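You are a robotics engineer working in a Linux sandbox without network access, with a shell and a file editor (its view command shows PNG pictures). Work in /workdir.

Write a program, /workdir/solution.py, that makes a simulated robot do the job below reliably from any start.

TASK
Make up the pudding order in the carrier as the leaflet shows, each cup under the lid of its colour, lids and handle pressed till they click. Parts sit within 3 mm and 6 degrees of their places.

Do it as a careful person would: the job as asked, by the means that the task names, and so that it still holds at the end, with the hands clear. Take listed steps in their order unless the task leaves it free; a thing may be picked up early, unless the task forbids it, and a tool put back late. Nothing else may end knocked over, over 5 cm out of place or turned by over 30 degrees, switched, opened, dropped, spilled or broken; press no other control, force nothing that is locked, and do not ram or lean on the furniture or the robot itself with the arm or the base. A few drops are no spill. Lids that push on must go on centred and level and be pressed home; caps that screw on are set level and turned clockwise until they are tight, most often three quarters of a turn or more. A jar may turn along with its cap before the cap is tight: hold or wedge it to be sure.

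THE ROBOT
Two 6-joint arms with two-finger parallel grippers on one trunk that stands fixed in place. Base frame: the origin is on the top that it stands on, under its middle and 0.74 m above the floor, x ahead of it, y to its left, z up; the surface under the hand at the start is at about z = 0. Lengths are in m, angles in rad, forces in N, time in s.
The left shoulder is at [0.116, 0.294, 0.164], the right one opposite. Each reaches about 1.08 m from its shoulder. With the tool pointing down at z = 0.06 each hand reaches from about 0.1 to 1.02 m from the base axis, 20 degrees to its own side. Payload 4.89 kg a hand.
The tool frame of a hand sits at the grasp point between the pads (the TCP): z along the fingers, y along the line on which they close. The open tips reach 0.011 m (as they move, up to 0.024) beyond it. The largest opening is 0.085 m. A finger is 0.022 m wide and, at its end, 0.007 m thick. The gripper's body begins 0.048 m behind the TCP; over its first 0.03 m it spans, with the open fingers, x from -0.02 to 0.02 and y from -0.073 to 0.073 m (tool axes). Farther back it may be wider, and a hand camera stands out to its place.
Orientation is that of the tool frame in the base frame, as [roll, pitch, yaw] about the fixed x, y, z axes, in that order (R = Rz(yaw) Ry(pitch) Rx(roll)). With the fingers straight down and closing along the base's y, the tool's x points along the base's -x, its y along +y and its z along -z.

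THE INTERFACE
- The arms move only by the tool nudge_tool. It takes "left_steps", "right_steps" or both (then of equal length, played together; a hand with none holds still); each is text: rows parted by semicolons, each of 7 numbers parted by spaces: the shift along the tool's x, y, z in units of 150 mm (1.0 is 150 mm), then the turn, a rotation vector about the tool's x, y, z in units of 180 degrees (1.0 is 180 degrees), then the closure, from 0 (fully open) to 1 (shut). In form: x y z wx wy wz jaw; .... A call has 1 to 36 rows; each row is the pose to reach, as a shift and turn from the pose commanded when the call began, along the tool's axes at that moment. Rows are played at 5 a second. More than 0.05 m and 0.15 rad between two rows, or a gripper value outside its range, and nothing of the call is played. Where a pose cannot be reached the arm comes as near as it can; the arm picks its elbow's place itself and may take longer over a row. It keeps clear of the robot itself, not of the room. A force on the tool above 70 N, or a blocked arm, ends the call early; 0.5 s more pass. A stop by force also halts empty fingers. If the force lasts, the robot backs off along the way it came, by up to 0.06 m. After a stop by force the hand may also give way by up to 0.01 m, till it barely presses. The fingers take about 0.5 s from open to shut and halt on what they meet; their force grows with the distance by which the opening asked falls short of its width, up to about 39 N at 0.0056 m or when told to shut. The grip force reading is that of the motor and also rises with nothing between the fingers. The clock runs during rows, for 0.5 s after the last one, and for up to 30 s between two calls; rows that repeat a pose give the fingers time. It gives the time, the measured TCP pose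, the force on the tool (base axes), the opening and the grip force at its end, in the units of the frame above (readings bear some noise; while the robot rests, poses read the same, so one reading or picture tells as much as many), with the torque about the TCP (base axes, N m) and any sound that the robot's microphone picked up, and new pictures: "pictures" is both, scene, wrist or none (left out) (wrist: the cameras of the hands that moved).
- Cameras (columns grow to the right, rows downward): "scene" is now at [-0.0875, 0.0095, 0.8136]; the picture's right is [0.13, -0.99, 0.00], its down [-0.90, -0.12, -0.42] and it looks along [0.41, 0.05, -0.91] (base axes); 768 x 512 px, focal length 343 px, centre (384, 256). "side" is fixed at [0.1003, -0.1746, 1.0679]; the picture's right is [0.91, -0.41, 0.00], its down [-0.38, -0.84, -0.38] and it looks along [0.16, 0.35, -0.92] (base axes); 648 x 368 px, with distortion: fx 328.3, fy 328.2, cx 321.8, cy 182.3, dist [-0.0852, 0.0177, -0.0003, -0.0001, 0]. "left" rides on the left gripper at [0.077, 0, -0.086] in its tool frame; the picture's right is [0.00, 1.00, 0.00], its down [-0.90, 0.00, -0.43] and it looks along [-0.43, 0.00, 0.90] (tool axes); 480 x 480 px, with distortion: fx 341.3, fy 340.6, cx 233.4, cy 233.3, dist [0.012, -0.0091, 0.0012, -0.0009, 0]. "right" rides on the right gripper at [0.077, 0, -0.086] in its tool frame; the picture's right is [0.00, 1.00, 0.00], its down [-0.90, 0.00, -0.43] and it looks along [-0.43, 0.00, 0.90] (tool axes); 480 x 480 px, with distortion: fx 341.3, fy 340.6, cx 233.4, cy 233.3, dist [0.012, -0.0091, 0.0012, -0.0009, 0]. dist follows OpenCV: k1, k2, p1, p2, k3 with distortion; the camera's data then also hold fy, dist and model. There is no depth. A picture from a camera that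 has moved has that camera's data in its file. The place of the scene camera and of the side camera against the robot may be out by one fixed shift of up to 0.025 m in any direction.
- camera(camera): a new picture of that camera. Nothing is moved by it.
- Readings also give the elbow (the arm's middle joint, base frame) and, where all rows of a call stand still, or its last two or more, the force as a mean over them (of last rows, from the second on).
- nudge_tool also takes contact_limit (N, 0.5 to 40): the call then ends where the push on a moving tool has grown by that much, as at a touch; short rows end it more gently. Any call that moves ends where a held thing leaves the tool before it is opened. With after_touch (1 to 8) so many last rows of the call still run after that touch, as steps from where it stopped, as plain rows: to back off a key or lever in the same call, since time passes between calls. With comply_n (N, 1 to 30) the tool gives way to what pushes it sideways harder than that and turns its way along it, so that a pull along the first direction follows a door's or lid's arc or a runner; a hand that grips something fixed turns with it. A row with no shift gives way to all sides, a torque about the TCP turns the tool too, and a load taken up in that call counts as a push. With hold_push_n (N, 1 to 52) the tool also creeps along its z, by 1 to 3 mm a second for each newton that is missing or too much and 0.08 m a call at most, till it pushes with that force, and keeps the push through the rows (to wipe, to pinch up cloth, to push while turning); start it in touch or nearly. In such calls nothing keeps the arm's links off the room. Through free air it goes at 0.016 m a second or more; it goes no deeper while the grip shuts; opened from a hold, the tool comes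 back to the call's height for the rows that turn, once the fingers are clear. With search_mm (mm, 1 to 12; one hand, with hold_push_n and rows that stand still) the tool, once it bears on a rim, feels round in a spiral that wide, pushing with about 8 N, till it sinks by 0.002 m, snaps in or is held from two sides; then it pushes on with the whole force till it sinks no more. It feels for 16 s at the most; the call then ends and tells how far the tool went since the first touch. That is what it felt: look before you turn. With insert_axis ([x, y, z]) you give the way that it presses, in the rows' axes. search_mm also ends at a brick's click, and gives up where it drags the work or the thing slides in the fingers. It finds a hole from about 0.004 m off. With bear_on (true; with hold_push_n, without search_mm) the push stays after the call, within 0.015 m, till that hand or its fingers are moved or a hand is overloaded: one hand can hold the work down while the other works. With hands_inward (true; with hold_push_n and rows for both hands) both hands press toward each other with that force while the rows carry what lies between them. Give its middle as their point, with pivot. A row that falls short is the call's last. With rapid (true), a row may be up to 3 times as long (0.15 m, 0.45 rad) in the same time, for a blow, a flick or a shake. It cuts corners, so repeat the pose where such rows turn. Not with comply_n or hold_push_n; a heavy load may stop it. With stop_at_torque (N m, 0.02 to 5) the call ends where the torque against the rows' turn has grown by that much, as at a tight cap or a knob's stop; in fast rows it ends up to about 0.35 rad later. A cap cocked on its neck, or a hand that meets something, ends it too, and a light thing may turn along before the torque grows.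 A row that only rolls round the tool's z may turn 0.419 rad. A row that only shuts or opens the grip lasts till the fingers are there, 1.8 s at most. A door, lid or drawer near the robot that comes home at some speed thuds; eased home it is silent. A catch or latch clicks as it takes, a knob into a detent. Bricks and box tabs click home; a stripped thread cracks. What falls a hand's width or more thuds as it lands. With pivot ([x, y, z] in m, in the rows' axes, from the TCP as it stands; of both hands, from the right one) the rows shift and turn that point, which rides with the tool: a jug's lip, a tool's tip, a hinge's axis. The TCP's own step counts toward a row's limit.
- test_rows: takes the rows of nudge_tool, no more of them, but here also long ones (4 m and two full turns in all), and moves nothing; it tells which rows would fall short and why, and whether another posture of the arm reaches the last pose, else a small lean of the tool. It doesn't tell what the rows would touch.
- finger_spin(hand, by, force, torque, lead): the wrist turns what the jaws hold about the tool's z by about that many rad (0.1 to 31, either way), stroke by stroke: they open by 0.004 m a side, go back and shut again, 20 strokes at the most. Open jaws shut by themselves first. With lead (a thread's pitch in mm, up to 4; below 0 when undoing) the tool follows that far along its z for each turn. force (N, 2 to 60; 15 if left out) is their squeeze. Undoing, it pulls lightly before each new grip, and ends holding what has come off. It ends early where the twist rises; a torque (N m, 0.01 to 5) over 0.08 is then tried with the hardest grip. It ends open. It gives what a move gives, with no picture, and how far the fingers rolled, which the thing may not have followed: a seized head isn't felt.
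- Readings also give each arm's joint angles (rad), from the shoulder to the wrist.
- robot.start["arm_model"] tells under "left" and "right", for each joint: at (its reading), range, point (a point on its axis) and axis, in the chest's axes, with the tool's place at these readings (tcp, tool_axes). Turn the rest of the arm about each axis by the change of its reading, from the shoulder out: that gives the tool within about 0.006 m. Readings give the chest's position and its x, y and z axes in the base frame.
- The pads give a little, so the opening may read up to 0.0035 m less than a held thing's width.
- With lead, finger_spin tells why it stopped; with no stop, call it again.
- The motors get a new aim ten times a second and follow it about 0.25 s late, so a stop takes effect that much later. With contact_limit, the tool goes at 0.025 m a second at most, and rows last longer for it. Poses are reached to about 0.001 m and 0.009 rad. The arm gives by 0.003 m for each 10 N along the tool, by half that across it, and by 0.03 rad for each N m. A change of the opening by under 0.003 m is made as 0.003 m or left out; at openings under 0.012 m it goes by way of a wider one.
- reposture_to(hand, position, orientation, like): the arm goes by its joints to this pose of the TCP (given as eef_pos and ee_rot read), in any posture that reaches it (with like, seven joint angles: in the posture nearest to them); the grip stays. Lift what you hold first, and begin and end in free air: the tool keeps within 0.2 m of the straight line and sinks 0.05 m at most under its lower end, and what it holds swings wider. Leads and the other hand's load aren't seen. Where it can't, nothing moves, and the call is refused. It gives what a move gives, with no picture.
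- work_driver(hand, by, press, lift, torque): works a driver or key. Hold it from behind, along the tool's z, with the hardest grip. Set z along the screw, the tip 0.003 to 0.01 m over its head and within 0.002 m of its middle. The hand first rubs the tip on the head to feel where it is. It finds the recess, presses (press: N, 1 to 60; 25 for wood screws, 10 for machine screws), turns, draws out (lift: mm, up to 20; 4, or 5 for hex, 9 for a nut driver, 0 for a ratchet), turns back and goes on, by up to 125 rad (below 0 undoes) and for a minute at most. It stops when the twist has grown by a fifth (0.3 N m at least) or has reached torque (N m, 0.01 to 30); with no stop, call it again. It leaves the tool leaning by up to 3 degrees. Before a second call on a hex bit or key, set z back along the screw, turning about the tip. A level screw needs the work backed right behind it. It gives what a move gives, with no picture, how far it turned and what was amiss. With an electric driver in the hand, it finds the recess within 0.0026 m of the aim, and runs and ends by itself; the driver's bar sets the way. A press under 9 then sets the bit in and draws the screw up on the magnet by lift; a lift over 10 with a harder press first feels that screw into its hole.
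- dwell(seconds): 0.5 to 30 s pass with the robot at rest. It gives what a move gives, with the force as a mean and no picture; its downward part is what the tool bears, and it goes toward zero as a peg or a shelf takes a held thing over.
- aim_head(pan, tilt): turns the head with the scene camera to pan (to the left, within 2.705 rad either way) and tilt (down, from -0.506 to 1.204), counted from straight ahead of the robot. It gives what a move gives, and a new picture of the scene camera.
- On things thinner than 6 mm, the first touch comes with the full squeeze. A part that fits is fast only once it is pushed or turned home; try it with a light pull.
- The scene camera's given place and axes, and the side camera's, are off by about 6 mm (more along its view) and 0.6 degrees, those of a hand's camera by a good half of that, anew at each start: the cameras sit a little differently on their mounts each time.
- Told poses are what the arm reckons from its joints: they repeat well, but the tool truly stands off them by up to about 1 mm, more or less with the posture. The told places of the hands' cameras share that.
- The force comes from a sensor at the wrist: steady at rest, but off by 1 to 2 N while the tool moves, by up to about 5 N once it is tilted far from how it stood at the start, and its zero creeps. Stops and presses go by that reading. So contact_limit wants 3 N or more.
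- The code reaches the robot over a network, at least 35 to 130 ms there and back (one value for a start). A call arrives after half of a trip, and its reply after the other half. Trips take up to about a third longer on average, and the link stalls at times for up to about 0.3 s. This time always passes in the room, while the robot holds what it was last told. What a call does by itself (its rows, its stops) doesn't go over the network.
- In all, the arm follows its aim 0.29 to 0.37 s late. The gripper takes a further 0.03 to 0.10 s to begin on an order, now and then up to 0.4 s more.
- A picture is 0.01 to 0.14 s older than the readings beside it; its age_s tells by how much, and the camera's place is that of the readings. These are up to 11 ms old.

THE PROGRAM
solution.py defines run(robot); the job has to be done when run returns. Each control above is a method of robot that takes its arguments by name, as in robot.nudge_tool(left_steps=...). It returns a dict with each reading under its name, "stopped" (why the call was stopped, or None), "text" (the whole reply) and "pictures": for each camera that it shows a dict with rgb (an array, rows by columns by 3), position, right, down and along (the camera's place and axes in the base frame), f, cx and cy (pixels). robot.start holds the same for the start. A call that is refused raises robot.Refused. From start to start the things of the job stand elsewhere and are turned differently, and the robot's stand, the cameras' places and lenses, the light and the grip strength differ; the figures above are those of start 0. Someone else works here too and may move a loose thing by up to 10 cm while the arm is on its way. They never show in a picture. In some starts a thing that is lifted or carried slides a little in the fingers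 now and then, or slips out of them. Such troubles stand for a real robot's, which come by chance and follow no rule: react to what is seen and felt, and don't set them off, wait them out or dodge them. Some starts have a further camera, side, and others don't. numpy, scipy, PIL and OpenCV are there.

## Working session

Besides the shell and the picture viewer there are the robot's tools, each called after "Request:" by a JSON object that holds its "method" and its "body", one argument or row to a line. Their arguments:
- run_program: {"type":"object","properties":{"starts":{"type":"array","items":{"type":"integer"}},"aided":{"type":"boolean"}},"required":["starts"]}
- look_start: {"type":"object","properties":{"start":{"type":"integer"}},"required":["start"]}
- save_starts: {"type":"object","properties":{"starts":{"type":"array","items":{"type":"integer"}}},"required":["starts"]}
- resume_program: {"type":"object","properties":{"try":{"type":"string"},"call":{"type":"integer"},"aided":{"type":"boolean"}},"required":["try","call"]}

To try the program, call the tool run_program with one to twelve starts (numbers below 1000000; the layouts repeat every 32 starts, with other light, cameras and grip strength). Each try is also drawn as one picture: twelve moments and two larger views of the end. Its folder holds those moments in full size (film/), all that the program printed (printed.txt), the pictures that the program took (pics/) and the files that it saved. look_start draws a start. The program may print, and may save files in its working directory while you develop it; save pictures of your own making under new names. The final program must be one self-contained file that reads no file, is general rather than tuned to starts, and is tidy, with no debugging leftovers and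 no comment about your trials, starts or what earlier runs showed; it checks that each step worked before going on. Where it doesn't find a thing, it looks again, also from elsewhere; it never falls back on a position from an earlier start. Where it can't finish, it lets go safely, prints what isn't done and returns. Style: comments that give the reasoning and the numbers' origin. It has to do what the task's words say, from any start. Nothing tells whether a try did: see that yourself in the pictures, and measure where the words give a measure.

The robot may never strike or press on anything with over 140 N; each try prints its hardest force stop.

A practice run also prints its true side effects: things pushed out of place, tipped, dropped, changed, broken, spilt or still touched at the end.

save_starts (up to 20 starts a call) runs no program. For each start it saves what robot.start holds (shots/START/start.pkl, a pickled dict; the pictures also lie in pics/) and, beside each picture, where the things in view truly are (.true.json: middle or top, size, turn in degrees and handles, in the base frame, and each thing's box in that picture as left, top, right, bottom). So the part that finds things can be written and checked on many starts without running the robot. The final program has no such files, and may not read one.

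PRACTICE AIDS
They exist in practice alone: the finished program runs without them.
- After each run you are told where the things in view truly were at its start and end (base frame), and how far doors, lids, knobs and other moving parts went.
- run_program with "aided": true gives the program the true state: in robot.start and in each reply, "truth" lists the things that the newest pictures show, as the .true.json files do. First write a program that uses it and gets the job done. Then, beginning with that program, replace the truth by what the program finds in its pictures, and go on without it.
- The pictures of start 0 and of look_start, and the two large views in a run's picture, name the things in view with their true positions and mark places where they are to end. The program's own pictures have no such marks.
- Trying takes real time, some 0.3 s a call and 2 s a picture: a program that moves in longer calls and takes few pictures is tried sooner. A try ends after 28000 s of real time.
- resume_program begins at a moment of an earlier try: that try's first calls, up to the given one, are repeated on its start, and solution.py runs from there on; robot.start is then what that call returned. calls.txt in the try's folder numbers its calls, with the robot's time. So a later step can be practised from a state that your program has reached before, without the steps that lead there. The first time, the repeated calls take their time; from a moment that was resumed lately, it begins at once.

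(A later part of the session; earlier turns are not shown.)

```bash
cd /workdir && sed -n 520,1000p solution.py
```

```text
    def outline(self, kind, pose, count, marks=True):
        """About count points along a thing's outline, the outward normal in the picture at each,
        and each one's material."""
        pieces = [piece for piece in PIECES[kind] if marks or piece.material != "hole"]
        hulls = []
        for piece in pieces:
            points = apply(pose, piece.points)
            pixels = self.project(points)
            order = hull_of(pixels)
            corners = points[np.append(order, order[0])]
            lengths = norm(np.cross(np.diff(corners, axis=0), unit(corners[1:] - self.pose[:3, 3])))
            hulls.append((corners, np.append(0, np.cumsum(lengths)), pixels[order], outward(pixels[order])))
        spacing = sum(hull[1][-1] for hull in hulls) / count
        found = []
        for piece, (corners, run, _, normals) in zip(pieces, hulls):
            stations = np.arange(spacing / 2, run[-1], spacing)
            points = np.stack([np.interp(stations, run, axis) for axis in corners.T], -1)
            pixels, free = self.project(points), np.ones(len(points), bool)
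            for _, _, their_corners, their_normals in hulls:
                if their_normals is not normals and not (piece.mark and marks):
                    free &= (pixels @ their_normals.T - np.sum(their_corners * their_normals, -1)).max(-1) > 0.3
            found.append((points[free], normals[np.searchsorted(run, stations[free]) - 1],
                          np.full(free.sum(), piece.material)))
        return [np.concatenate(column) for column in zip(*found)]

    def unhidden(self, points, cover):
        return self.shows(points) & (sample(cover, self.project(points)) < points[..., 2] + 0.002)

    def contrast(self, thing, pose, offsets, depth, cover):
        """For a pose moved by each offset: the share of the outline that has the thing's materials
        at this depth (m) within it and something else without, and the share that is in sight."""
        points, normals, _ = self.outline(thing.kind, pose, 70, marks=False)
        points = points + offsets[:, None]
        step = normals * (1.5 + depth * self.focal[0] / norm(self.local(points)))[..., None]
        sides = self.project(points) + np.stack([-step, step])
        materials = {piece.material for piece in PIECES[thing.kind]} - {"hole"}
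        inner, outer = np.minimum(self.likeness(thing, materials, sides), 1)
        inner = np.maximum(inner, presumed(thing))
        colours = sample(self.colours, sides)
        change = norm(colours[0] - colours[1]) / (colours[0, ..., 0] + 0.15)
        seen = self.unhidden(points, cover)
        return np.stack([seen * inner * np.maximum(1 - outer, 0.5 * ramp(change, 0.05, 0.4)), seen]).mean(-1)

    def edges(self, thing, material, pixels, normals, reach):
        """For each outline pixel, how far out along its normal the best edge lies, and how
        convincing that is: strong, near, and with more of the material on its inner side."""
        steps = np.arange(-reach - 2, reach + 3)
        across = normals[:, ::-1] * (1, -1)
        lines = (pixels[:, None, None] + normals[:, None, None] * steps[:, None, None]
                 + across[:, None, None] * np.array([-1.5, 0, 1.5])[:, None])
        colours, like = sample(self.colours, lines).mean(2), self.likeness(thing, [material], lines).mean(2)
        slope = norm((colours[:, 2:] - colours[:, :-2]) * (1, 1.5, 1.5)) / (colours[..., :1].mean(1) + 0.15)
        before, peak, after = slope[:, :-2], slope[:, 1:-1], slope[:, 2:]
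        fall = np.maximum(like[:, :-4], like[:, 1:-3]) - like[:, 4:]
        worth = (peak >= before) * (peak > after) * peak / (peak + 0.06)
        worth *= np.maximum(ramp(fall, -0.1, 0.4), presumed(thing))
        best = np.arange(len(pixels)), np.argmax(worth * np.exp(-2 * (steps[2:-2] / reach) ** 2), 1)
        between = (after - before)[best] / np.maximum(2 * (2 * peak - before - after)[best], 1e-6)
        return steps[2:-2][best[1]] + np.clip(between, -0.5, 0.5), worth[best]


# Things that move as one, the frame in which they may, and how far they are expected to
# (shift in m and turn in rad, along that frame's axes).
Body = namedtuple("Body", "things frame give")
STANDING = np.array([0.02, 0.02, 0.0002, 0.001, 0.001, 0.3])
LYING = np.array([0.02, 0.02, 0.0005, 0.01, 0.01, 0.3])
LOOSE = np.array([0.01, 0.01, 0.003, 0.06, 0.06, 0.3])
IN_HAND = np.array([0.003, 0.001, 0.002, 0.03, 0.04, 0.002])       # the pads hold it along y and about z
ON_MOUNT = np.array([0.003, 0.003, 0.004, 0.006, 0.006, 0.006])
WIDE, FINE = (9, 7, 5, 4, 3, 2, 2), (4, 3, 2, 2)                   # reach in pixels, round by round
FOUND = 0.5                  # of contrast; true finds have 0.6 and more
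TRACKED, SURE = 0.3, 0.4     # of agreement; a thing that is there has 0.45 and more
CHANCE = 0.25                # the agreement that a wrong outline finds among other edges
CONVINCING = 80              # of support in three close views; true finds have about 150, wrong ones under 50
MARGIN = 4                   # outline points by which another place has to beat the expected one


class Eyes:
    def __init__(self, rig, world):
        self.rig, self.world = rig, world
        self.cameras = {hand: Camera() for hand in HANDS}

    def snap(self, arm):
        picture = self.rig.call("camera", camera=arm.hand)["pictures"][arm.hand]
        return View(self.cameras[arm.hand], arm, picture)

    def others(self, thing):
        return [other for other in self.world.known() if other is not thing]

    def body(self, thing, give=STANDING):
        things = [thing]
        if thing is self.world.carrier:
            things += [part for part in self.world.parts if part.seated]
        return Body(things, shift(*thing.place), give)

    # -- Fitting --

    def fit(self, bodies, views, reaches, camera=None):
        """Moves the bodies, and if it is given the camera on its mount, until the outlines lie on edges.
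        Returns for each view the agreement, from 0 to 1, and the number of points in sight."""
        traces = []
        for (seen_in, view), (slot, body) in itertools.product(enumerate(views), enumerate(bodies)):
            for thing in body.things:
                count = 420 if thing.kind == "carrier" else 160
                points, normals, materials = view.outline(thing.kind, thing.pose, count)
                seen = view.shows(points)
                if seen.any():
                    seen &= view.unhidden(points, view.cover(set(self.others(thing)) - {self.world.leaflet}))
                for material in set(materials[seen]):
                    chosen = seen & (materials == material)
                    on_thing = apply(inverse(thing.pose), points[chosen])
                    traces.append((seen_in, slot, thing, material, on_thing, normals[chosen]))
        if not traces:
            return np.zeros((2, len(views)))
        give = np.concatenate([body.give for body in bodies] + [ON_MOUNT] * bool(camera))
        moved = np.zeros(len(give))
        for reach in reaches:
            rows, misses, worths, sources = [], [], [], []
            for seen_in, slot, thing, material, points, normals in traces:
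                view, frame = views[seen_in], bodies[slot].frame
                points = apply(thing.pose, points)
                miss, worth = view.edges(thing, material, view.project(points), normals, reach)
                # How many pixels each point moves along its normal when it is shifted or turned.
                local = view.local(points)
                pull = normals * view.focal / local[:, 2:]
                pull = np.column_stack([pull, -np.sum(pull * local[:, :2], -1) / local[:, 2]])
                row = np.zeros((len(points), len(give) // 6, 6))
                if camera:
                    row[:, -1] = -np.hstack([pull, np.cross(local, pull)])
                pull = pull @ view.pose[:3, :3].T @ frame[:3, :3]
                row[:, slot] = np.hstack([pull, np.cross(apply(inverse(frame), points), pull)])
                rows.append(row.reshape(len(points), -1) * give)
                misses.append(miss)
                worths.append(worth)
                sources.append(np.full(len(points), seen_in))
            rows, misses, worths, sources = map(np.concatenate, (rows, misses, worths, sources))
            step = np.zeros(len(give))
            for _ in range(4):
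                # Neighbouring points err alike, so each counts as if it were 3 pixels off.
                weights = 0.1 * worths / (1 + ((misses - rows @ step) / (0.35 * reach)) ** 2) ** 2
                weighted = rows.T * weights
                step = np.linalg.solve(weighted @ rows + np.eye(len(give)), weighted @ misses - moved)
            moved += step
            changes = [from_vector(vector) for vector in (step * give).reshape(-1, 6)]
            for body, change in zip(bodies, changes):
                for thing in body.things:
                    thing.pose = body.frame @ change @ inverse(body.frame) @ thing.pose
            if camera:
                camera.mount = camera.mount @ changes[-1]
        counts = np.bincount(sources, minlength=len(views))
        agreement = np.bincount(sources, worths * (np.abs(misses - rows @ step) < 2), len(views))
        return np.stack([agreement / np.maximum(counts, 1), counts])

    def settle(self, body, views, reaches=WIDE):
        """Fits one body. Returns the agreement over all the views, and the support: how many
        more points lie on edges than would by chance."""
        self.fit([body], views, reaches)
        agreement, counts = self.fit([body], views, FINE)
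        return agreement @ counts / (counts.sum() + 10), (agreement - CHANCE) @ counts

    def calibrate(self, views):
        """Finds how the cameras sit, from things seen from many sides. The arms' reckonings may
        disagree by 2 mm, so each camera is taken by itself. Returns whether every view of the
        carrier agrees, as it would not if the carrier had been moved meanwhile."""
        world, worst = self.world, 1
        carrier = [self.body(world.carrier)]
        bodies = [self.body(thing, LYING if thing is world.handle else STANDING)
                  for thing in self.others(world.leaflet)]
        for camera in self.cameras.values():
            own = [view for view in views if view.camera is camera]
            self.fit(carrier, own, (14, 12, 9, *WIDE), camera)
            self.fit(bodies, own, WIDE)
            self.fit(bodies, own, FINE, camera)
            agreement, counts = self.fit(carrier, own, FINE)
            worst = agreement[counts > 150].min(initial=worst)
        return worst > TRACKED

    # -- Searching --

    def seeds(self, thing, views, around=None):
        """The spots whose colour in the views stands out most as the thing's."""
        if thing is self.world.leaflet:
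            return grid([0.6], (-0.24, -0.08, 0.08, 0.24), thing.middle[2:])     # it stands beyond the work
        material = {"cup": "own", "lid": "own", "spoons": "tan"}.get(thing.kind, PIECES[thing.kind][0].material)
        height = {"spoons": 0.07, "handle": 0.012}.get(thing.kind, thing.middle[2])
        xs, ys = np.arange(-0.04, 0.68, 0.005), np.arange(-0.68, 0.68, 0.005)
        spots = grid(xs, ys, [height]).reshape(len(xs), len(ys), 3)
        votes = np.zeros((2, len(xs), len(ys)))
        for view in views:
            seen = view.unhidden(spots, view.cover(self.others(thing)))
            votes += [seen * view.likeness(thing, [material], view.project(spots)), seen]
        share, size = votes[0] / (votes[1] + 0.7), SOLIDS[thing.kind][0][0] / 0.005
        peaks = cv2.GaussianBlur(share, (0, 0), size / 2) - cv2.GaussianBlur(share, (0, 0), 2 * size)
        if around is not None:
            peaks[norm(spots[..., :2] - around[:2]) > 0.1] = 0
        for other in self.others(thing):
            if thing.colour and other.colour == thing.colour and not other.seated:
                peaks[norm(spots[..., :2] - other.place[:2]) < 0.03] = 0
        found = []
        while len(found) < 4 and peaks.max() > 0.06:
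            found.append(spots[np.unravel_index(peaks.argmax(), peaks.shape)])
            peaks[norm(spots - found[-1]) < 0.025 + 0.005 * size] = 0
        return found

    def matches(self, thing, poses, offsets, depth, views):
        """The poses, each moved by the offset that suits it best, as (contrast, pose), best first."""
        covers = [view.cover(self.others(thing)) for view in views]
        sums = np.array([sum(view.contrast(thing, pose, offsets, depth, cover) for view, cover in zip(views, covers))
                         for pose in poses])
        contrast = sums[:, 0] / (sums[:, 1] + 0.3)
        return [(contrast[index].max(), shift(*offsets[contrast[index].argmax()]) @ poses[index])
                for index in np.argsort(-contrast.max(1))]

    def near(self, thing, seed, rests, views):
        """The best match round a seed, resting in one of these ways: (contrast, pose)."""
        views = sorted((view for view in views if view.shows(seed[None])[0] or thing is self.world.leaflet),
                       key=lambda view: norm(view.local(seed)))[:6]
        if len(views) < 2:
            return 0, None
        reach = {"leaflet": 0.085, "carrier": 0.04, "handle": 0.045}.get(thing.kind, 0.025)
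        poses = []
        for rest in rests:
            if thing is self.world.leaflet:
                yaws = np.arange(-0.48, 0.49, 0.08) - PI / 2
            elif abs(rest[2, 2]) < 0.9:
                yaws = np.arange(0, 2 * PI, PI / 12)
            else:
                yaws = [0.0] if thing.round else np.arange(0, PI if len(thing.spins) == 2 else PI / 2, PI / 16)
            centred = shift(*-apply(rest, thing.middle[None])[0, :2]) @ rest
            poses += list(shift(*seed[:2]) @ turn("z", yaws) @ centred)
        line = np.linspace(-reach, reach, 13)
        _, pose = self.matches(thing, poses, grid(line, line, [0.0]), reach / 9, views)[0]
        middle = shift(*apply(pose, thing.middle[None])[0])
        poses = middle @ turn("z", np.linspace(-0.12, 0.12, 7) if len(poses) > 1 else [0.0]) @ inverse(middle) @ pose
        return self.matches(thing, poses, grid(line[::2], line[::2], [0.0]) / 7, 0.003, views)[0]

    def face_carrier(self, views):
        """The carrier's outline is the same from all four sides. Its dark slot tells its front,
        and so do the colours of the cups that are in it."""
        poses = self.world.carrier.pose @ turn("z", np.arange(4) * PI / 2)
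        slots = apply(poses, np.array([(x, SLOT_Y, CARRIER_TOP) for x in (0, -0.02, 0.02)]))
        votes = np.zeros(4)
        for view in views:
            dark = sample(view.materials["hole"], view.project(slots))
            votes += view.shows(slots).all(1) * np.clip(dark[:, 0] - dark[:, 1:].mean(1), -1, 1)
            for cup in self.world.cups.values():
                if cup.seated:
                    tops = apply(poses @ cup.seat, ring(0.015, 0.056, 6))
                    votes += (view.shows(tops) * view.likeness(cup, ["own"], view.project(tops))).mean(1)
        self.world.carrier.pose = poses[votes.argmax()]
        self.world.follow_carrier()

    def search(self, views):
        """Finds the things that have not been seen yet, as they are set out: the handle lying, all
        else upright. The big ones come first, since they hide others and the leaflet shows them too."""
        world = self.world
        for group in ([world.leaflet], [world.carrier], world.parts[:-2], [world.handle, world.holder, world.spoons]):
            matches = [(*self.near(thing, seed, [RESTS[thing.kind][-1 if thing is world.handle else 0]], views), thing)
                       for thing in group if thing.pose is None and thing.last_place is None
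                       for seed in self.seeds(thing, views)]
            for contrast, pose, thing in sorted(matches, key=lambda match: -match[0]):
                if contrast > FOUND and thing.pose is None and self.has_room(thing, pose):
                    thing.pose = pose
                    if thing is world.carrier:
                        self.face_carrier(views)

    def has_room(self, thing, pose):
        """Nothing reaches into another thing, save into the carrier's holes. A lid and a cup of one
        colour can pass for each other, so on the table they have to be well apart."""
        middle = apply(pose, thing.middle[None])
        core = apply(pose, CARRIED[thing.kind][:, :3]) if thing.kind in CARRIED else middle
        for other in self.others(thing):
            twins = thing.colour and other.colour == thing.colour and not other.seated
            if other.distance(middle)[0] < (0.025 if twins else 0):
                return False
            if other.seated and other.distance(core).min() < -0.002:
                return False
        return True

    def leanings(self, part, views, spot):
        """The best matches near a spot at any attitude and height. For each attitude, the part is
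        put where its core best fills the space that has its colours in all the views."""
        cell, materials = 0.004, {piece.material for piece in PIECES[part.kind] if not piece.mark}
        line = np.arange(-32, 33) * cell
        cells = grid(spot[0] + line, spot[1] + line, np.arange(-10, 32) * cell).reshape(len(line), -1, 3)
        votes = 0
        for view in views:
            seen = view.unhidden(cells, view.cover(self.others(part)))
            votes += np.array([seen * np.minimum(view.likeness(part, materials, view.project(cells)), 1), seen])
        filled = np.square(votes[0] / (votes[1] + 0.3), dtype=np.float32).reshape(len(line), len(line), -1)
        filled -= ndimage.gaussian_filter(filled, 6)
        filled[..., :11] = -1                                       # the table
        # Directions spread evenly by the golden angle, some 20 degrees apart.
        steps, rolls = grid(np.arange(110) + 0.5, np.arange(6 if part.kind == "handle" else 1) * PI / 6).T
        attitudes = turn("z", 2.4 * steps) @ turn("x", np.arccos(1 - steps / 55)) @ turn("z", rolls)
        poses = []
        for attitude in attitudes @ shift(*-part.middle):
            core = np.int32(np.round(apply(attitude, CARRIED[part.kind][:, :3]) / cell))
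            fill = sum(np.roll(filled, -point, (0, 1, 2)) for point in core)
            poses.append(shift(*cells.reshape(-1, 3)[fill.argmax()]) @ attitude)
        found = []
        for _, pose in self.matches(part, poses, CUBE * cell, cell, views)[:8]:
            for size in (0.004, 0.003, 0.002):
                middle = shift(*apply(pose, part.middle[None])[0])
                poses = [middle @ from_vector([0, 0, 0, *spin]) @ inverse(middle) @ pose for spin in CUBE * 35 * size]
                contrast, pose = self.matches(part, poses, CUBE * size, size, views)[0]
            found.append((contrast, pose))
        return found

    def examine(self, thing, views, spot):
        """Finds a thing near a spot. It lies flat on the table, unless it touches something else
        and agrees clearly better leaning on that. Returns the support and the pose, or 0 and None."""
        guesses = [(*self.near(thing, seed, [rest], views), True)
                  for seed in self.seeds(thing, views, spot)[:2] + [spot] for rest in RESTS[thing.kind]]
        if thing.seat is not None and len(views) > 1:
            guesses += [(*match, False) for match in self.leanings(thing, views, spot)]
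        finds = [(0, None)]
        for contrast, pose, flat in guesses:
            if contrast < 0.6 * FOUND:
                continue
            thing.pose = pose
            if thing is self.world.carrier:
                self.face_carrier(views)
            agreement, support = self.settle(self.body(thing, STANDING if flat else LOOSE), views)
            points = np.vstack([apply(thing.pose, piece.points) for piece in PIECES[thing.kind]])
            if not flat and (all(other.distance(points).min() > 0.015 for other in self.others(thing))
                             or any(thing.apart(pose) < 0.005 for _, pose in finds[1:])):
                continue
            if agreement > SURE and points[:, 2].min() > -0.004 and self.has_room(thing, thing.pose):
                finds.append((support * (1 if flat else 0.85), thing.pose))
        thing.pose = None
        self.world.follow_carrier()
        return max(finds, key=lambda find: find[0])

    # -- Keeping track --

    def refind(self, body, views, poses, offsets, count=1):
        """Fits a body from where it is thought to be, and again from the best of some other places.
        These need the more support the farther off they are. Returns the agreement, and whether
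        one of them has won."""
        first, start = body.things[0], [thing.pose for thing in body.things]
        rivals = [pose for _, pose in self.matches(first, poses, offsets, 0.002, views)[:count]]
        fits = []
        for rival in [start[0], *rivals]:
            for thing, pose in zip(body.things, start):
                thing.pose = rival @ inverse(start[0]) @ pose
            agreement, support = self.settle(body, views)
            if fits:
                support -= MARGIN * (1 + first.apart(start[0]) / 0.02)
            fits.append((support, agreement, [thing.pose for thing in body.things]))
        best = max(fits, key=lambda fit: fit[0])
        for thing, pose in zip(body.things, best[2]):
            thing.pose = pose
        return best[1], best is not fits[0]

    def follow_grip(self, arm, views):
        """A held part may have slid or swung between the pads. Each fit sets out from the grip as
        it was taken, or as it was after a clear slide, so that errors do not add up."""
        part, tool, grip = arm.load, arm.pose, arm.firm_grip
        part.pose = tool @ grip
        pads = tool @ shift(0, 0, tip_reach(arm.width) - 0.008)
        across = abs(grip[0, 2]) > 0.7           # held by its stem, it can roll, droop and slide lengthwise
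        swing, roll = grid(np.arange(-8, 9) * 0.1, (0, -0.25, 0.25)).T if across else (np.arange(-4, 5) * 0.1, 0)
        poses = pads @ turn("y", swing) @ turn("x", roll) @ inverse(pads) @ part.pose
        offsets = grid(np.arange(-20, 21) if across else np.arange(-5, 6), [0], np.arange(-1, 7)) * 0.002
        agreement, slid = self.refind(Body([part], pads, IN_HAND), views, poses, offsets @ tool[:3, :3].T, 4)
        part.grip = inverse(tool) @ part.pose
        if slid:
            arm.firm_grip = part.grip
        return agreement

    def track(self, thing, views):
        """Brings a thing's place up to date, or gives it up as lost."""
        line = np.arange(-0.016, 0.017, 0.002)
        yaws = [0.0] if thing.round else np.arange(-8, 8) * PI / 16 if thing.kind == "spoons" else (-0.08, 0.0, 0.08)
        before, middle = thing.pose, shift(*thing.place)
        poses = middle @ turn("z", yaws) @ inverse(middle) @ before
        agreement, _ = self.refind(self.body(thing), views, poses, grid(line, line, [0.0]))
        if thing.round:      # its turn about its own axis does not show, and a planned grasp must not follow it
            thing.pose = thing.pose @ turn("z", -heading(inverse(before) @ thing.pose))
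        if agreement < TRACKED:
            thing.lose()
        self.world.follow_carrier()
        return agreement

    def review(self, views):
        """Tracks every loose thing that is in sight."""
        for thing in self.world.known():
            if not thing.seated and thing.grip is None:
                showing = [view for view in views if view.shows(thing.place[None])[0]]
                if showing:
                    self.track(thing, sorted(showing, key=lambda view: norm(view.local(thing.place)))[:5])

    def watch(self, arm, thing=None):
        """One picture from a hand, to follow what it holds and one more thing. The spoons and the
        handle are too slim to be measured from the holding hand alone."""
        view = self.snap(arm)
        if arm.load and arm.load.colour:
            self.follow_grip(arm, [view])
        if thing is not None and thing is arm.other.load:
            self.follow_grip(arm.other, [view, self.snap(arm.other)])
        elif thing is not None:
            self.track(thing, [view])
        return view

    def misfit(self, part, views):
        """The offset of a part from its place in the carrier; None if it is not to be seen there."""
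        part.pose = seat = self.world.seat_of(part)
        agreement, _ = self.settle(self.body(part, LOOSE), views)
        error, part.pose = self.world.offset(part), seat
        return error if agreement > TRACKED else None


# ----------------------------------------------------------------------------
# Moving the arms
# ----------------------------------------------------------------------------

class Setback(Exception):
    """A step did not go as planned; it may be tried again."""


class Blocked(Setback):
    """An arm cannot go where it was meant to. It has touched nothing."""


# Gaps kept in planning. test_rows shows that the controller refuses to come within 28 mm of
# the big links and 22 mm of the head's pole, and within 0.1 rad of a joint's end.
LINK_GAP, POLE_GAP, POST_GAP, JOINT_GAP = 0.031, 0.026, 0.007, 0.13
TRAVEL_GAP = 0.012           # from things and from the other hand while travelling
CLOSE_GAP = 0.002            # from them on the last, slow stretch
SLACK = 0.002                # how far a closer look may eat into the gaps of a plan
LEEWAY = 0.012               # the controller's model of the links differs from this one by up to so much
LINK_BULK = 0.02             # the links' ends reach this much beyond their capsules
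ROOT_RADIUS = 0.09           # the root of the upper arm hangs low enough to brush the spoon pack
ROW_SHIFT, ROW_TURN = 0.03, 0.12     # per row, well under the limits of 0.05 m and 0.15 rad


def tool_state(pose):
    """A tool pose as x, y, z, yaw and its tilt from the vertical (a rotation vector's x and y)."""
    upright = pose @ turn("y", -PI)
    tilt = unit(np.cross([0, 0, 1], upright[:3, 2])) * slant(upright)
    yaw = heading(from_vector([0, 0, 0, *-tilt]) @ upright)
    return np.array([*pose[:3, 3], yaw, *(turn("z", -yaw)[:2, :3] @ tilt)])


def state_pose(states):
    x, y, z, yaw = states[:, :4].T
    tilt = shift(0 * x)
    tilt[:, :3, :3] = Rotation.from_rotvec(np.pad(states[:, 4:], ((0, 0), (0, 1)))).as_matrix()
    return shift(x, y, z) @ turn("z", yaw) @ tilt @ turn("y", PI)


def sweep(corners):
    """Tool poses, one to a row, through the given states. The arm lags, so it eases into
    each corner in order not to cut it."""
    states = []
    for first, last in zip(corners, corners[1:]):
        count = int(max(norm((last - first)[:3]) / ROW_SHIFT, norm((last - first)[3:]) / ROW_TURN)) + 3
        middle = np.arange(count) + 0.5
        progress = np.cumsum(np.minimum(1, np.minimum(middle, count - middle) / 2))
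        states.extend(first + np.outer(progress / progress[-1], last - first))
    return state_pose(np.array(states))


class Arm:
    def __init__(self, rig, hand):
        self.rig, self.hand = rig, hand
        self.kinematics = Kinematics(rig.reply, hand)
        self.aim = self.pose         # the pose last commanded; rows count from it
        self.opening = min(self.width, FULL_OPENING)
        self.load = self.firm_grip = None

    def reading(self, name):
        return self.rig.reply[f"{self.hand}_{name}"]

    @property
    def pose(self):
        pose = shift(*self.reading("eef_pos"))
        pose[:3, :3] = Rotation.from_euler("xyz", self.reading("ee_rot")).as_matrix()
        return pose
```

```bash
cd /workdir && sed -n 1000,1470p solution.py
```

```text
        return pose

    @property
    def joints(self):
        return np.delete(self.reading("joint angles"), 2)        # the third of seven is a dummy

    @property
    def width(self):
        return min(self.reading("gripper_width"), FULL_OPENING)

    @property
    def holding(self):
        """Whether something keeps the jaws from the opening asked."""
        return self.width > self.opening + 0.0015

    @property
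    def force(self):
        return np.array(self.rig.reply.get(f"{self.hand}_mean force", self.reading("force")))

    @property
    def other(self):
        return next(arm for arm in self.rig.arms if arm is not self)

    @property
    def as_obstacle(self):
        return self.pose, self.width

    @property
    def carried(self):
        return (self.load.kind, self.load.grip) if self.load else None

    def stance(self, swing, out, height, lean=0.0):
        """The tool pose with the arm swung toward the middle by swing and reaching out so far."""
        side = self.kinematics.side
        return (shift(*self.kinematics.shoulder[:2]) @ turn("z", side * swing)
                @ shift(out, side * WRIST_SIDE, height) @ downward(0, lean))

    # -- Planning --

    def gaps(self, poses, opening, gap, other=None, ignore=None, load=None):
        """For each obstacle, by how much (m) each tool pose keeps its gap; negative where it does not.

        other is the other arm's (pose, opening), or None to leave that arm out.
        load is (kind, grip) of a carried thing; ignore is a thing that may be touched.
        """
        joints, slack = self.kinematics.solve(poses)
        links = self.kinematics.links(joints)
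        shape = hand_balls(opening)
        if load:
            carried = CARRIED[load[0]]
            shape = np.vstack([shape, np.hstack([apply(load[1], carried[:, :3]), carried[:, 3:]])])
        centres, radii = [apply(poses, shape[:, :3])], [shape[:, 3]]
        for (start, end, radius), count in zip(links[:1:-1], (3, 4, 4, 9, 3, 8, 4)):
            centres.append(np.moveaxis(np.linspace(start, end, count), 0, -2))
            radii.append(np.full(count, radius))
        centres, radii = np.concatenate(centres, -2), np.concatenate(radii)
        hand, with_wrist, everything = slice(len(shape)), slice(len(shape) + 11), slice(None)

        def from_capsule(capsule, part):
            start, end, radius = capsule
            distance = segment_distance(centres[:, part], start[..., None, :], end[..., None, :])
            return (distance - radii[part]).min(-1) - radius

        link_gap = LINK_GAP - self.rig.leeway
        gaps = [0.1 * (slack - JOINT_GAP), from_capsule(links[5], hand) - link_gap]
        gaps += [from_capsule(link, with_wrist) - link_gap for link in links[:4]]
        gaps += [from_capsule(capsule, with_wrist) - POST_GAP for capsule in HEAD_POST]
        gaps += [from_capsule(HEAD_POST[2], slice(with_wrist.stop, None)) - POLE_GAP]
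        if other:
            their_joints, _ = self.other.kinematics.solve(other[0])
            gaps += [from_capsule(link, everything) - link_gap
                     for link in self.other.kinematics.links(their_joints)]
            theirs = hand_balls(other[1])
            near = (norm(centres - other[0][:3, 3]) < 0.25).any(-1)
            apart = np.full(len(poses), np.inf)
            kept = radii + np.where(np.arange(len(radii)) < hand.stop, gap, link_gap)
            apart[near] = (norm(centres[near][:, :, None] - apply(other[0], theirs[:, :3]))
                           - kept[:, None] - theirs[:, 3]).min((1, 2))
            gaps.append(apart)

        # Against the room the upper arm counts by its root alone; the rest of it is high up.
        centres, radii = centres[:, :-11], radii[:-11] + gap
        radii[hand.stop:] += LINK_BULK
        radii[-1] = ROOT_RADIUS
        for thing in self.rig.world.known():
            if thing is not ignore and thing is not self.load:
                spare = 0.008 if thing.kind == "leaflet" else 0        # it is measured less well
                gaps.append((thing.distance(centres) - radii).min(-1) - spare)
        # The table, the wall behind the leaflet, and what stands on the benches to either side,
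        # none of it taller than the leaflet.
        x, y, z = np.moveaxis(centres, -1, 0)
        benches = np.maximum(np.minimum(0.7 - np.abs(y), np.maximum(0.5 - x, 0.6 - np.abs(y))), z - 0.3)
        gaps.append((np.minimum.reduce([z + 0.001, 0.76 - x, benches]) - radii).min(-1))
        return np.array(gaps)

    def clearance(self, *situation, **more):
        return self.gaps(*situation, **more).min(0)

    def route(self, start, goal, opening, other, load=None, ignore=None, tries=120):
        """Tool poses that lead clear from start to goal, or None: straight if that will do,
        else up and over, round the arm's base, or by corners spread over the space above."""
        ends = np.array([start, goal])
        at_ends = self.gaps(ends, opening, TRAVEL_GAP, other, ignore, load)
        if at_ends[:, 1].min() < -TRAVEL_GAP / 2:
            return None
        # What is too near at either end may stay as near on the way.
        needed = at_ends.min(1, keepdims=True, initial=0) - SLACK

        def clear(poses):
            return np.all(self.gaps(poses, opening, TRAVEL_GAP, other, ignore, load) > needed)

        # The wrist cannot turn through its end stop, so its angles at both ends give the way round.
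        first, last = tool_state(start), tool_state(goal)
        joints, _ = self.kinematics.solve(ends)
        change = self.kinematics.side * (np.diff(joints[:, 0]) - np.diff(joints[:, 5]))[0]
        last[3] = first[3] + change + wrap(last[3] - first[3] - change)

        base = self.kinematics.shoulder[:2] @ (1, 1j)

        def on_arc(shares):
            """States on the way that swings round the arm's base."""
            corners = first + np.outer(shares, last - first)
            near, far = (state[:2] @ (1, 1j) - base for state in (first, last))
            arc = base + near * (far / near) ** np.asarray(shares)
            corners[:, 0], corners[:, 1] = arc.real, arc.imag
            return corners

        def ways():
            yield np.empty((0, 6))
            for shares, rise in itertools.product(((0, 1), (0, 0.33, 0.67, 1)), (0.03, 0.07, 0.13)):
                corners = on_arc(shares)
                corners[:, 2] = np.maximum(corners[:, 2], corners[:, 2].min() + rise)
                yield corners
            chance = np.random.default_rng(0)
            for attempt in range(tries):
                count = 1 + attempt % 3
                spread = min(1, 0.25 + attempt / 40)
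                yield on_arc(np.sort(chance.uniform(0, 1, count))) + spread * chance.uniform(
                    (-0.2, -0.2, 0, -0.6, 0, 0), (0.2, 0.2, 0.2, 0.6, 0, 0), (count, 6))

        for corners in ways():
            if len(corners) and not clear(state_pose(corners)):
                continue
            poses = sweep([first, *corners, last])
            joints, _ = self.kinematics.solve(np.concatenate([[start], poses]))
            if np.abs(np.diff(joints, axis=0)).max() < 0.5 and clear(poses[2::4]) and clear(poses):
                return poses
        return None

    # -- Acting --

    def play(self, poses, pressing=False, **options):
        """Runs through the tool poses; returns whether the call was stopped on the way.

        Rows count from the pose last commanded, which is never told. Unless the tool presses on
        something, the measured pose stands for it, so that no error can build up.
        """
        poses = np.array(poses)
        while len(poses):
            rows = to_vector(inverse(self.aim) @ poses[:36])
            # A rotation vector wraps at half a turn, so a call ends before that.
            far = np.flatnonzero(norm(rows[:, 3:]) > 2.8)
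            rows = rows[:far[0]] if len(far) else rows
            closure = np.clip(1 - self.opening / FULL_OPENING, 0, 1)
            text = ";".join(" ".join(f"{value:.5f}" for value in (*row[:3] / 0.15, *row[3:] / PI, closure))
                            for row in rows)
            reply = self.rig.call("nudge_tool", **{f"{self.hand}_steps": text}, **options)
            goal, poses = poses[len(rows) - 1], poses[len(rows):]
            miss = to_vector(inverse(goal) @ self.pose)
            fell_short = (any("out of reach" in key for key in reply)
                          and (norm(miss[:3]) > 0.003 or norm(miss[3:]) > 0.03))
            self.aim = goal if pressing and not fell_short and not reply["stopped"] else self.pose
            if self.load:
                self.load.pose = self.pose @ self.load.grip
                if not self.holding or "left the tool" in (reply["stopped"] or ""):
                    part, self.load = self.load, None
                    part.lose()
                    raise Setback(f"the {part.name} slipped out of the {self.hand} hand")
            if fell_short:
                self.rig.leeway = max(self.rig.leeway - LEEWAY / 2, -LEEWAY)
                raise Blocked(f"the {self.hand} arm fell short of a pose")
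            if reply["stopped"]:
                return True
        return False

    def follow(self, poses):
        if self.play([*poses, poses[-1]]):
            raise Setback(f"the {self.hand} arm was stopped: {self.rig.reply['stopped']}")

    def straight(self, goal):
        """A short, exact move through free air."""
        first, last = tool_state(self.aim), tool_state(goal)
        last[3] = first[3] + wrap(last[3] - first[3])
        self.follow(sweep([first, last]))
        if norm(self.pose[:3, 3] - goal[:3, 3]) > 0.0006:
            self.follow([goal])

    def travel(self, goal):
        poses = self.route(self.aim, goal, max(self.width, self.opening), self.other.as_obstacle, self.carried)
        if poses is None:
            raise Blocked(f"the {self.hand} arm has no clear way")
        try:
            self.follow(poses)
        except Blocked:
            self.step_aside()
            raise

    def step_aside(self):
        """Shifts the hand by 4 cm to where the arm has the most room. Right beside the robot's
        other parts, the controller refuses every move that does not lead straight away from them."""
        stages = [shift(*distance * SPHERE.T) @ self.aim for distance in (0, 0.02, 0.04)]
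        here, halfway, there = (self.gaps(poses, max(self.width, self.opening), TRAVEL_GAP, self.other.as_obstacle,
                                          load=self.carried) for poses in stages)
        harmless = np.all(np.minimum(halfway, there) > np.minimum(here, 0) - SLACK, 0)
        crowding = np.exp(-there / TRAVEL_GAP).sum(0)
        for index in sorted(np.flatnonzero(harmless), key=lambda index: crowding[index])[:4]:
            with contextlib.suppress(Blocked):
                self.straight(stages[-1][index])
                return

    def feel_to(self, goal, limit):
        """Creeps straight to the goal; returns whether a push of limit newtons ended it sooner."""
        step = to_vector(inverse(self.aim) @ goal)
        count = int(max(norm(step[:3]) / 0.0025, norm(step[3:]) / 0.03)) + 1
        poses = [self.aim @ from_vector(step * (row + 1) / count) for row in range(count)]
        return self.play(poses, contact_limit=limit)

    def hold(self, part, grip):
        self.load, self.firm_grip = part, grip
        part.grip, part.pose = grip, self.pose @ grip

    def release(self):
        self.load.grip, self.load = None, None

    def jaws(self, opening):
        self.opening = np.clip(opening, 0, FULL_OPENING)
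        self.play([self.aim] * 3)


class Rig:
    """The robot with its latest reply, its two arms and what it has heard."""

    def __init__(self, robot, world):
        self.robot, self.world = robot, world
        self.reply = robot.start
        self.heard = []
        self.leeway = 0.0            # by how much plans may undercut LINK_GAP; each refusal lessens it
        self.arms = [Arm(self, hand) for hand in HANDS]

    def call(self, name, **arguments):
        try:
            reply = getattr(self.robot, name)(**arguments)
        except self.robot.Refused as refusal:
            raise Setback(f"{name} was refused: {refusal}") from refusal
        if "left_eef_pos" in reply:
            self.reply = reply
        if reply.get("heard"):
            self.heard.append(str(reply["heard"]))
        return reply


# ----------------------------------------------------------------------------
# Grasps
# ----------------------------------------------------------------------------

# pose: the tool in the thing's frame; width: what the jaws meet; cost: how much it is disliked.
Grasp = namedtuple("Grasp", "pose width cost")


def grasp(height, width, depth, lean=0.0, yaw=0.0, slope=None):
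    """The pads meet the thing at this height on its axis, depth from their ends. slope is the
    tool's lean against the table; on a low thing it takes the pads' lower corner to clear that."""
    slope = lean if slope is None else slope
    corner = np.clip(0.04 * slope, -0.007, 0.007) if depth < 0.008 else 0
    pose = shift(0, 0, height) @ downward(yaw, lean) @ shift(corner, 0, depth - tip_reach(width))
    return Grasp(pose, width, 3 * abs(slope))


def both_ways(*sizes):
    return [0.0] + [sign * size for size in sizes for sign in (1, -1)]


def from_the_side(heights, width, yaws, frame=np.eye(4), depths=(0.0075, 0.005)):
    """Grasps across a lying rod along the frame's z axis, the best height first."""
    return [Grasp(frame @ found.pose, width, found.cost / 3 + 20 * abs(height - heights[0]) - 100 * depth)
            for height, yaw, side, slope, depth in itertools.product(
                heights, yaws, (1, -1), both_ways(0.3, 0.6), depths)
            for found in [grasp(height, width, depth, side * PI / 2 + slope, yaw, slope)]]


SPOON_FACES, SPOON_EDGES = 0.0135, 0.0176        # the widths of the stack of spoons
SPOON_TOUCH = 0.015                              # an opening that only its edges reach, and lightly

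# From above, as the parts are put into the carrier: a cup by its rim, a lid by its raised
# middle, the spoons by their heads, the handle by its bar. The tool leans where it has to.
SEATING_GRASPS = {
    "cup": [grasp(0.058, 0.061, 0.018, lean) for lean in both_ways(0.2, 0.4, 0.6, 0.8, 0.95)],
    "lid": [grasp(0.0125, 0.0525, 0.0045, lean) for lean in both_ways(0.15, 0.3, 0.45, 0.6)],
    "spoons": [grasp(0.079, width, 0.009, lean, yaw) for lean in both_ways(0.2, 0.4, 0.6, 0.8)
               for yaw, width in ((0, SPOON_FACES), (PI / 2, SPOON_EDGES))],
    "handle": [grasp(0.112, 0.016, 0.014), grasp(0.112, 0.016, 0.006)._replace(cost=0.5)],
}
# For a part that lies on its side or upside down, and is to be handed over the right way up.
TURNING_GRASPS = {
    "cup": ([grasp(0.018, 0.051, 0.012, PI + slope, slope=slope) for slope in both_ways(0.3)]
            + from_the_side((0.02,), 0.0525, (0,), depths=(0.013,))),
    "lid": [grasp(0.003, 0.068, 0.006, PI + slope, slope=slope) for slope in both_ways(0.3)],
    "spoons": from_the_side((0.03, 0.015), 0.019, (0, PI / 2)),
    "handle": from_the_side((0.058, 0.047, 0.069, 0.08), 0.014, np.arange(4) * PI / 4),
}
# Any hold will do to move a part out of a tight spot: the ends of the spoon pack, the foot of
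# the handle or either half of its bar, a lid by its flange or, standing on edge, by its faces.
SHIFTING_GRASPS = {
    "cup": [],
    "lid": ([grasp(0.003, 0.068, 0.004, slope) for slope in both_ways(0.3, 0.6)]
            + from_the_side((0,), 0.016, (PI / 2,), shift(0, 0, 0.008) @ turn("y", PI / 2), (-0.008, -0.018))),
    "spoons": (from_the_side((0.045, 0.006), 0.019, (0, PI / 2)) + from_the_side((0.075,), SPOON_FACES, (0,))
               + from_the_side((0.075,), SPOON_EDGES, (PI / 2,))),
    "handle": (from_the_side((0.014, 0.006), 0.023, np.arange(4) * PI / 4)
               + from_the_side((0.027, 0.035), 0.016, (0, PI / 2), shift(0, 0, 0.112) @ turn("y", PI / 2))),
}
# The jaws close this far under the width; 5.6 mm gives the full 39 N. The thin cup gets less.
SQUEEZE = {"cup": 0.004, "lid": 0.007, "spoons": 0.006, "handle": 0.012}
ENTRY, RELEASE = 0.017, 0.012    # how much wider than the thing the jaws open, to take and to leave it
CARRY_HEIGHT = 0.09              # clear of the lids in the carrier
NEAR = 0.032                     # from here the tips, or a carried part, are about to enter
WITHDRAW = shift(0, 0, -0.06)    # how a hand backs away from a part that it has handed over
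CLICK_FORCE = 50                 # push fits need 45 N at most
GENTLE_FORCE = 8                 # enough to slide down a chamfer, too little to swing in the grip
CLICKING = ("lid", "handle")
# A part that stops less than this above its place has entered it. The carrier's holes are 26 mm
# deep; the slim parts get more of that, as they may have slid down in the grip unseen.
ENTERED = {"cup": 0.01, "lid": 0.005, "spoons": 0.016, "handle": 0.02}
# Where a part that stands on the rim of its place is tried next, along the hand's x and y.
# The holes leave 2 mm of play all round, and between the pads a part can slide along x only.
PROBES = sorted(((0.00175 * i, 0.003 * j) for i in range(-6, 7) for j in (-1, 0, 1) if (i + j) % 2 == 0),
                key=lambda probe: np.hypot(probe[0], 2 * probe[1]))[1:]
ATTEMPTS = 8


def raised(poses, height):
    return shift(0, 0, height) @ poses


def backed(poses, height):
    """Tool poses drawn back along their fingers until they are so much higher, or, if they
    are far from vertical, by twice that."""
    return poses @ shift(0, 0, height / np.minimum(poses[..., 2, 2], -0.5))


def next_side(choice, angle):
    """A hold on the spoons' heads a quarter turn on, where their stack has its other width."""
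    return Grasp(turn("z", angle) @ choice.pose, SPOON_FACES + SPOON_EDGES - choice.width, 0)


def entry(width):
    return min(width + ENTRY, FULL_OPENING)


def least_room(arm):
    """The clearance that a plan needs. Once the part is held, its grip is as it is."""
    return -SLACK if arm.load or arm.other.load else 0


def carry_lift(pose):
    """How far a part is lifted from this pose to travel."""
    return max(CARRY_HEIGHT - pose[2, 3], 0.06)


# ----------------------------------------------------------------------------
# Planning who does what, and how
# ----------------------------------------------------------------------------

class Planner:
    def __init__(self, rig, world):
        self.rig, self.world = rig, world
        self.failures = np.empty((0, 4, 4))      # tool poses at which a grasp went wrong

    def rests(self, arm):
        """High poses for an idle arm. Swung inward, its shoulder frees the table beside its base.
        Swung outward, it sweeps over the table, which has to wait till the tall spoons are found."""
        stances = ((-0.8, 0.42, 0.42), (-1.45, 0.42, 0.42), (-0.3, 0.36, 0.5), (0.0, 0.3, 0.58),
                   (0.35, 0.26, 0.68), (0.7, 0.22, 0.7), (1.1, 0.16, 0.72))
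        return [arm.stance(*stance) for stance in stances[3 if self.world.spoons.pose is None else 0:]]

    def make_room(self, arm, stops, opening, part=None):
        """Moves the other arm, if need be, to a rest that lets arm visit the stops, each a
        (hover pose, working pose, load on the way there). Returns whether there is one."""
        idle = arm.other
        poses = np.concatenate([np.linspace(hover, pose, 4) for hover, pose, _ in stops])
        stay = [idle.aim] if idle.aim[2, 3] > 0.35 or idle.load else []
        rests = [rest for rest in stay + ([] if idle.load else self.rests(idle))
                 if arm.clearance(poses, opening, CLOSE_GAP, (rest, idle.width), part).min() > least_room(arm)]
        for tries, rest in itertools.product((0, 40), rests):
            starts = [arm.aim] + [stop[0] for stop in stops]
            if any(arm.route(start, hover, opening, (rest, idle.width), load, part if load else None, tries) is None
                   for start, (hover, _, load) in zip(starts, stops)):
                continue
            if rest is idle.aim:
                return True
            if idle.route(idle.aim, rest, idle.width, arm.as_obstacle, tries=tries) is not None:
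                idle.travel(rest)
                return True
        return False

    def go(self, arm, goal):
        """Takes an empty hand to a pose in free air if it can; returns whether it did."""
        with contextlib.suppress(Blocked):
            if self.make_room(arm, [(goal, goal, None)], max(arm.width, arm.opening)):
                arm.travel(goal)
                return True
        return False

    @staticmethod
    def rate(arm, part, poses, hovers, width, opening, other=None):
        """How good working poses are, each reached from its hover pose; -inf if not at all."""
        room = np.minimum.reduce([
            arm.clearance(stop, jaws, gap, other, part) for stop, jaws, gap in (
                (poses, width, CLOSE_GAP), (poses, opening, CLOSE_GAP),
                ((2 * poses + hovers) / 3, opening, CLOSE_GAP), (hovers, opening, TRAVEL_GAP))])
        roll = arm.kinematics.solve(poses)[0][:, 5]
        far = np.maximum(norm(poses[:, :2, 3] - arm.kinematics.shoulder[:2]) - 0.55, 0)
        uneven = np.abs(poses[:, 2, 1])          # one pad above the other
        rating = np.interp(room, (-SLACK, 0.004, 0.02), (-2, 0.2, 1)) - 0.08 * np.abs(roll) - far - 3 * uneven
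        return np.where(room > least_room(arm), rating, -np.inf)

    def takings(self, part, grasps):
        """The ways to take a part where it is, as (rating, arm, grasp), best first."""
        options = []
        for arm, choice in itertools.product(self.rig.arms, grasps):
            held = part.spins @ choice.pose
            held = held[(part.pose @ held)[:, 2, 2] < -0.55]
            if len(held):
                poses = part.pose @ held
                rating = self.rate(arm, part, poses, backed(poses, carry_lift(part.pose)),
                                   choice.width, entry(choice.width)) - choice.cost
                # Within about 10 mm and 25 degrees of a failure counts against it; two rule it out.
                apart = np.linalg.norm((poses[:, None] - self.failures) * (1, 1, 1, 60), axis=(2, 3))
                rating -= np.array([0, 1, np.inf])[np.minimum(np.sum(apart < 0.6, 1), 2)]
                options += [(rating[i], arm, choice._replace(pose=held[i]))
                            for i in np.argsort(-rating)[:7:3] if rating[i] > -np.inf]
        return sorted(options, key=lambda option: -option[0])

    def seating(self, arm, part, choice):
        """The best way to seat a part held like this: its rating, the part's turn about its own
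        axis, and the stop for make_room."""
        seat = self.world.seat_of(part)
        poses = seat @ part.spins @ choice.pose
        hovers = raised(poses, carry_lift(seat))
        rating = self.rate(arm, part, poses, hovers, choice.width, choice.width + RELEASE)
        # With the camera over the carrier's middle, most of the carrier shows beside the load.
        rating += 0.6 * poses[:, :2, 0] @ unit(self.world.carrier.pose[:2, 3] - seat[:2, 3])
        best = rating.argmax()
        return rating[best], part.spins[best], (hovers[best], poses[best], (part.kind, inverse(choice.pose)))

    def parking(self, arm, part, choice):
        """Stops that put a part held like this down on a free spot, the best first: in one of its
        ways of resting or, failing that, as it hangs from an upright hand."""
        places = grid(np.arange(0.16, 0.5, 0.04), np.arange(-0.4, 0.41, 0.04), [0.0])
        free = [thing.distance(places) for thing in self.world.known() if thing is not part]
        free += [norm(places[:, :2] - each.kinematics.shoulder[:2]) - 0.2 for each in self.rig.arms]
        if self.world.carrier.pose is None:
            free.append(norm(places - self.world.carrier.last_place) - 0.22)     # it may be 0.1 m from there
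        free = np.min(free, 0)
        liking = np.where(free > 0.045, 5 * np.minimum(free, 0.1) - norm(places - part.place), -np.inf)
        best = [index for index in np.argsort(-liking)[:24:2] if liking[index] > -np.inf]
        rests = [min(rest @ part.spins, key=lambda pose: (pose @ choice.pose)[2, 2]) for rest in RESTS[part.kind]]
        hanging = downward() @ inverse(choice.pose)
        lowest = min(apply(hanging, piece.points)[:, 2].min() for piece in PIECES[part.kind])
        rests.append(raised(hanging, max(-lowest, tip_reach(choice.width) + 0.003)))
        stops = []
```

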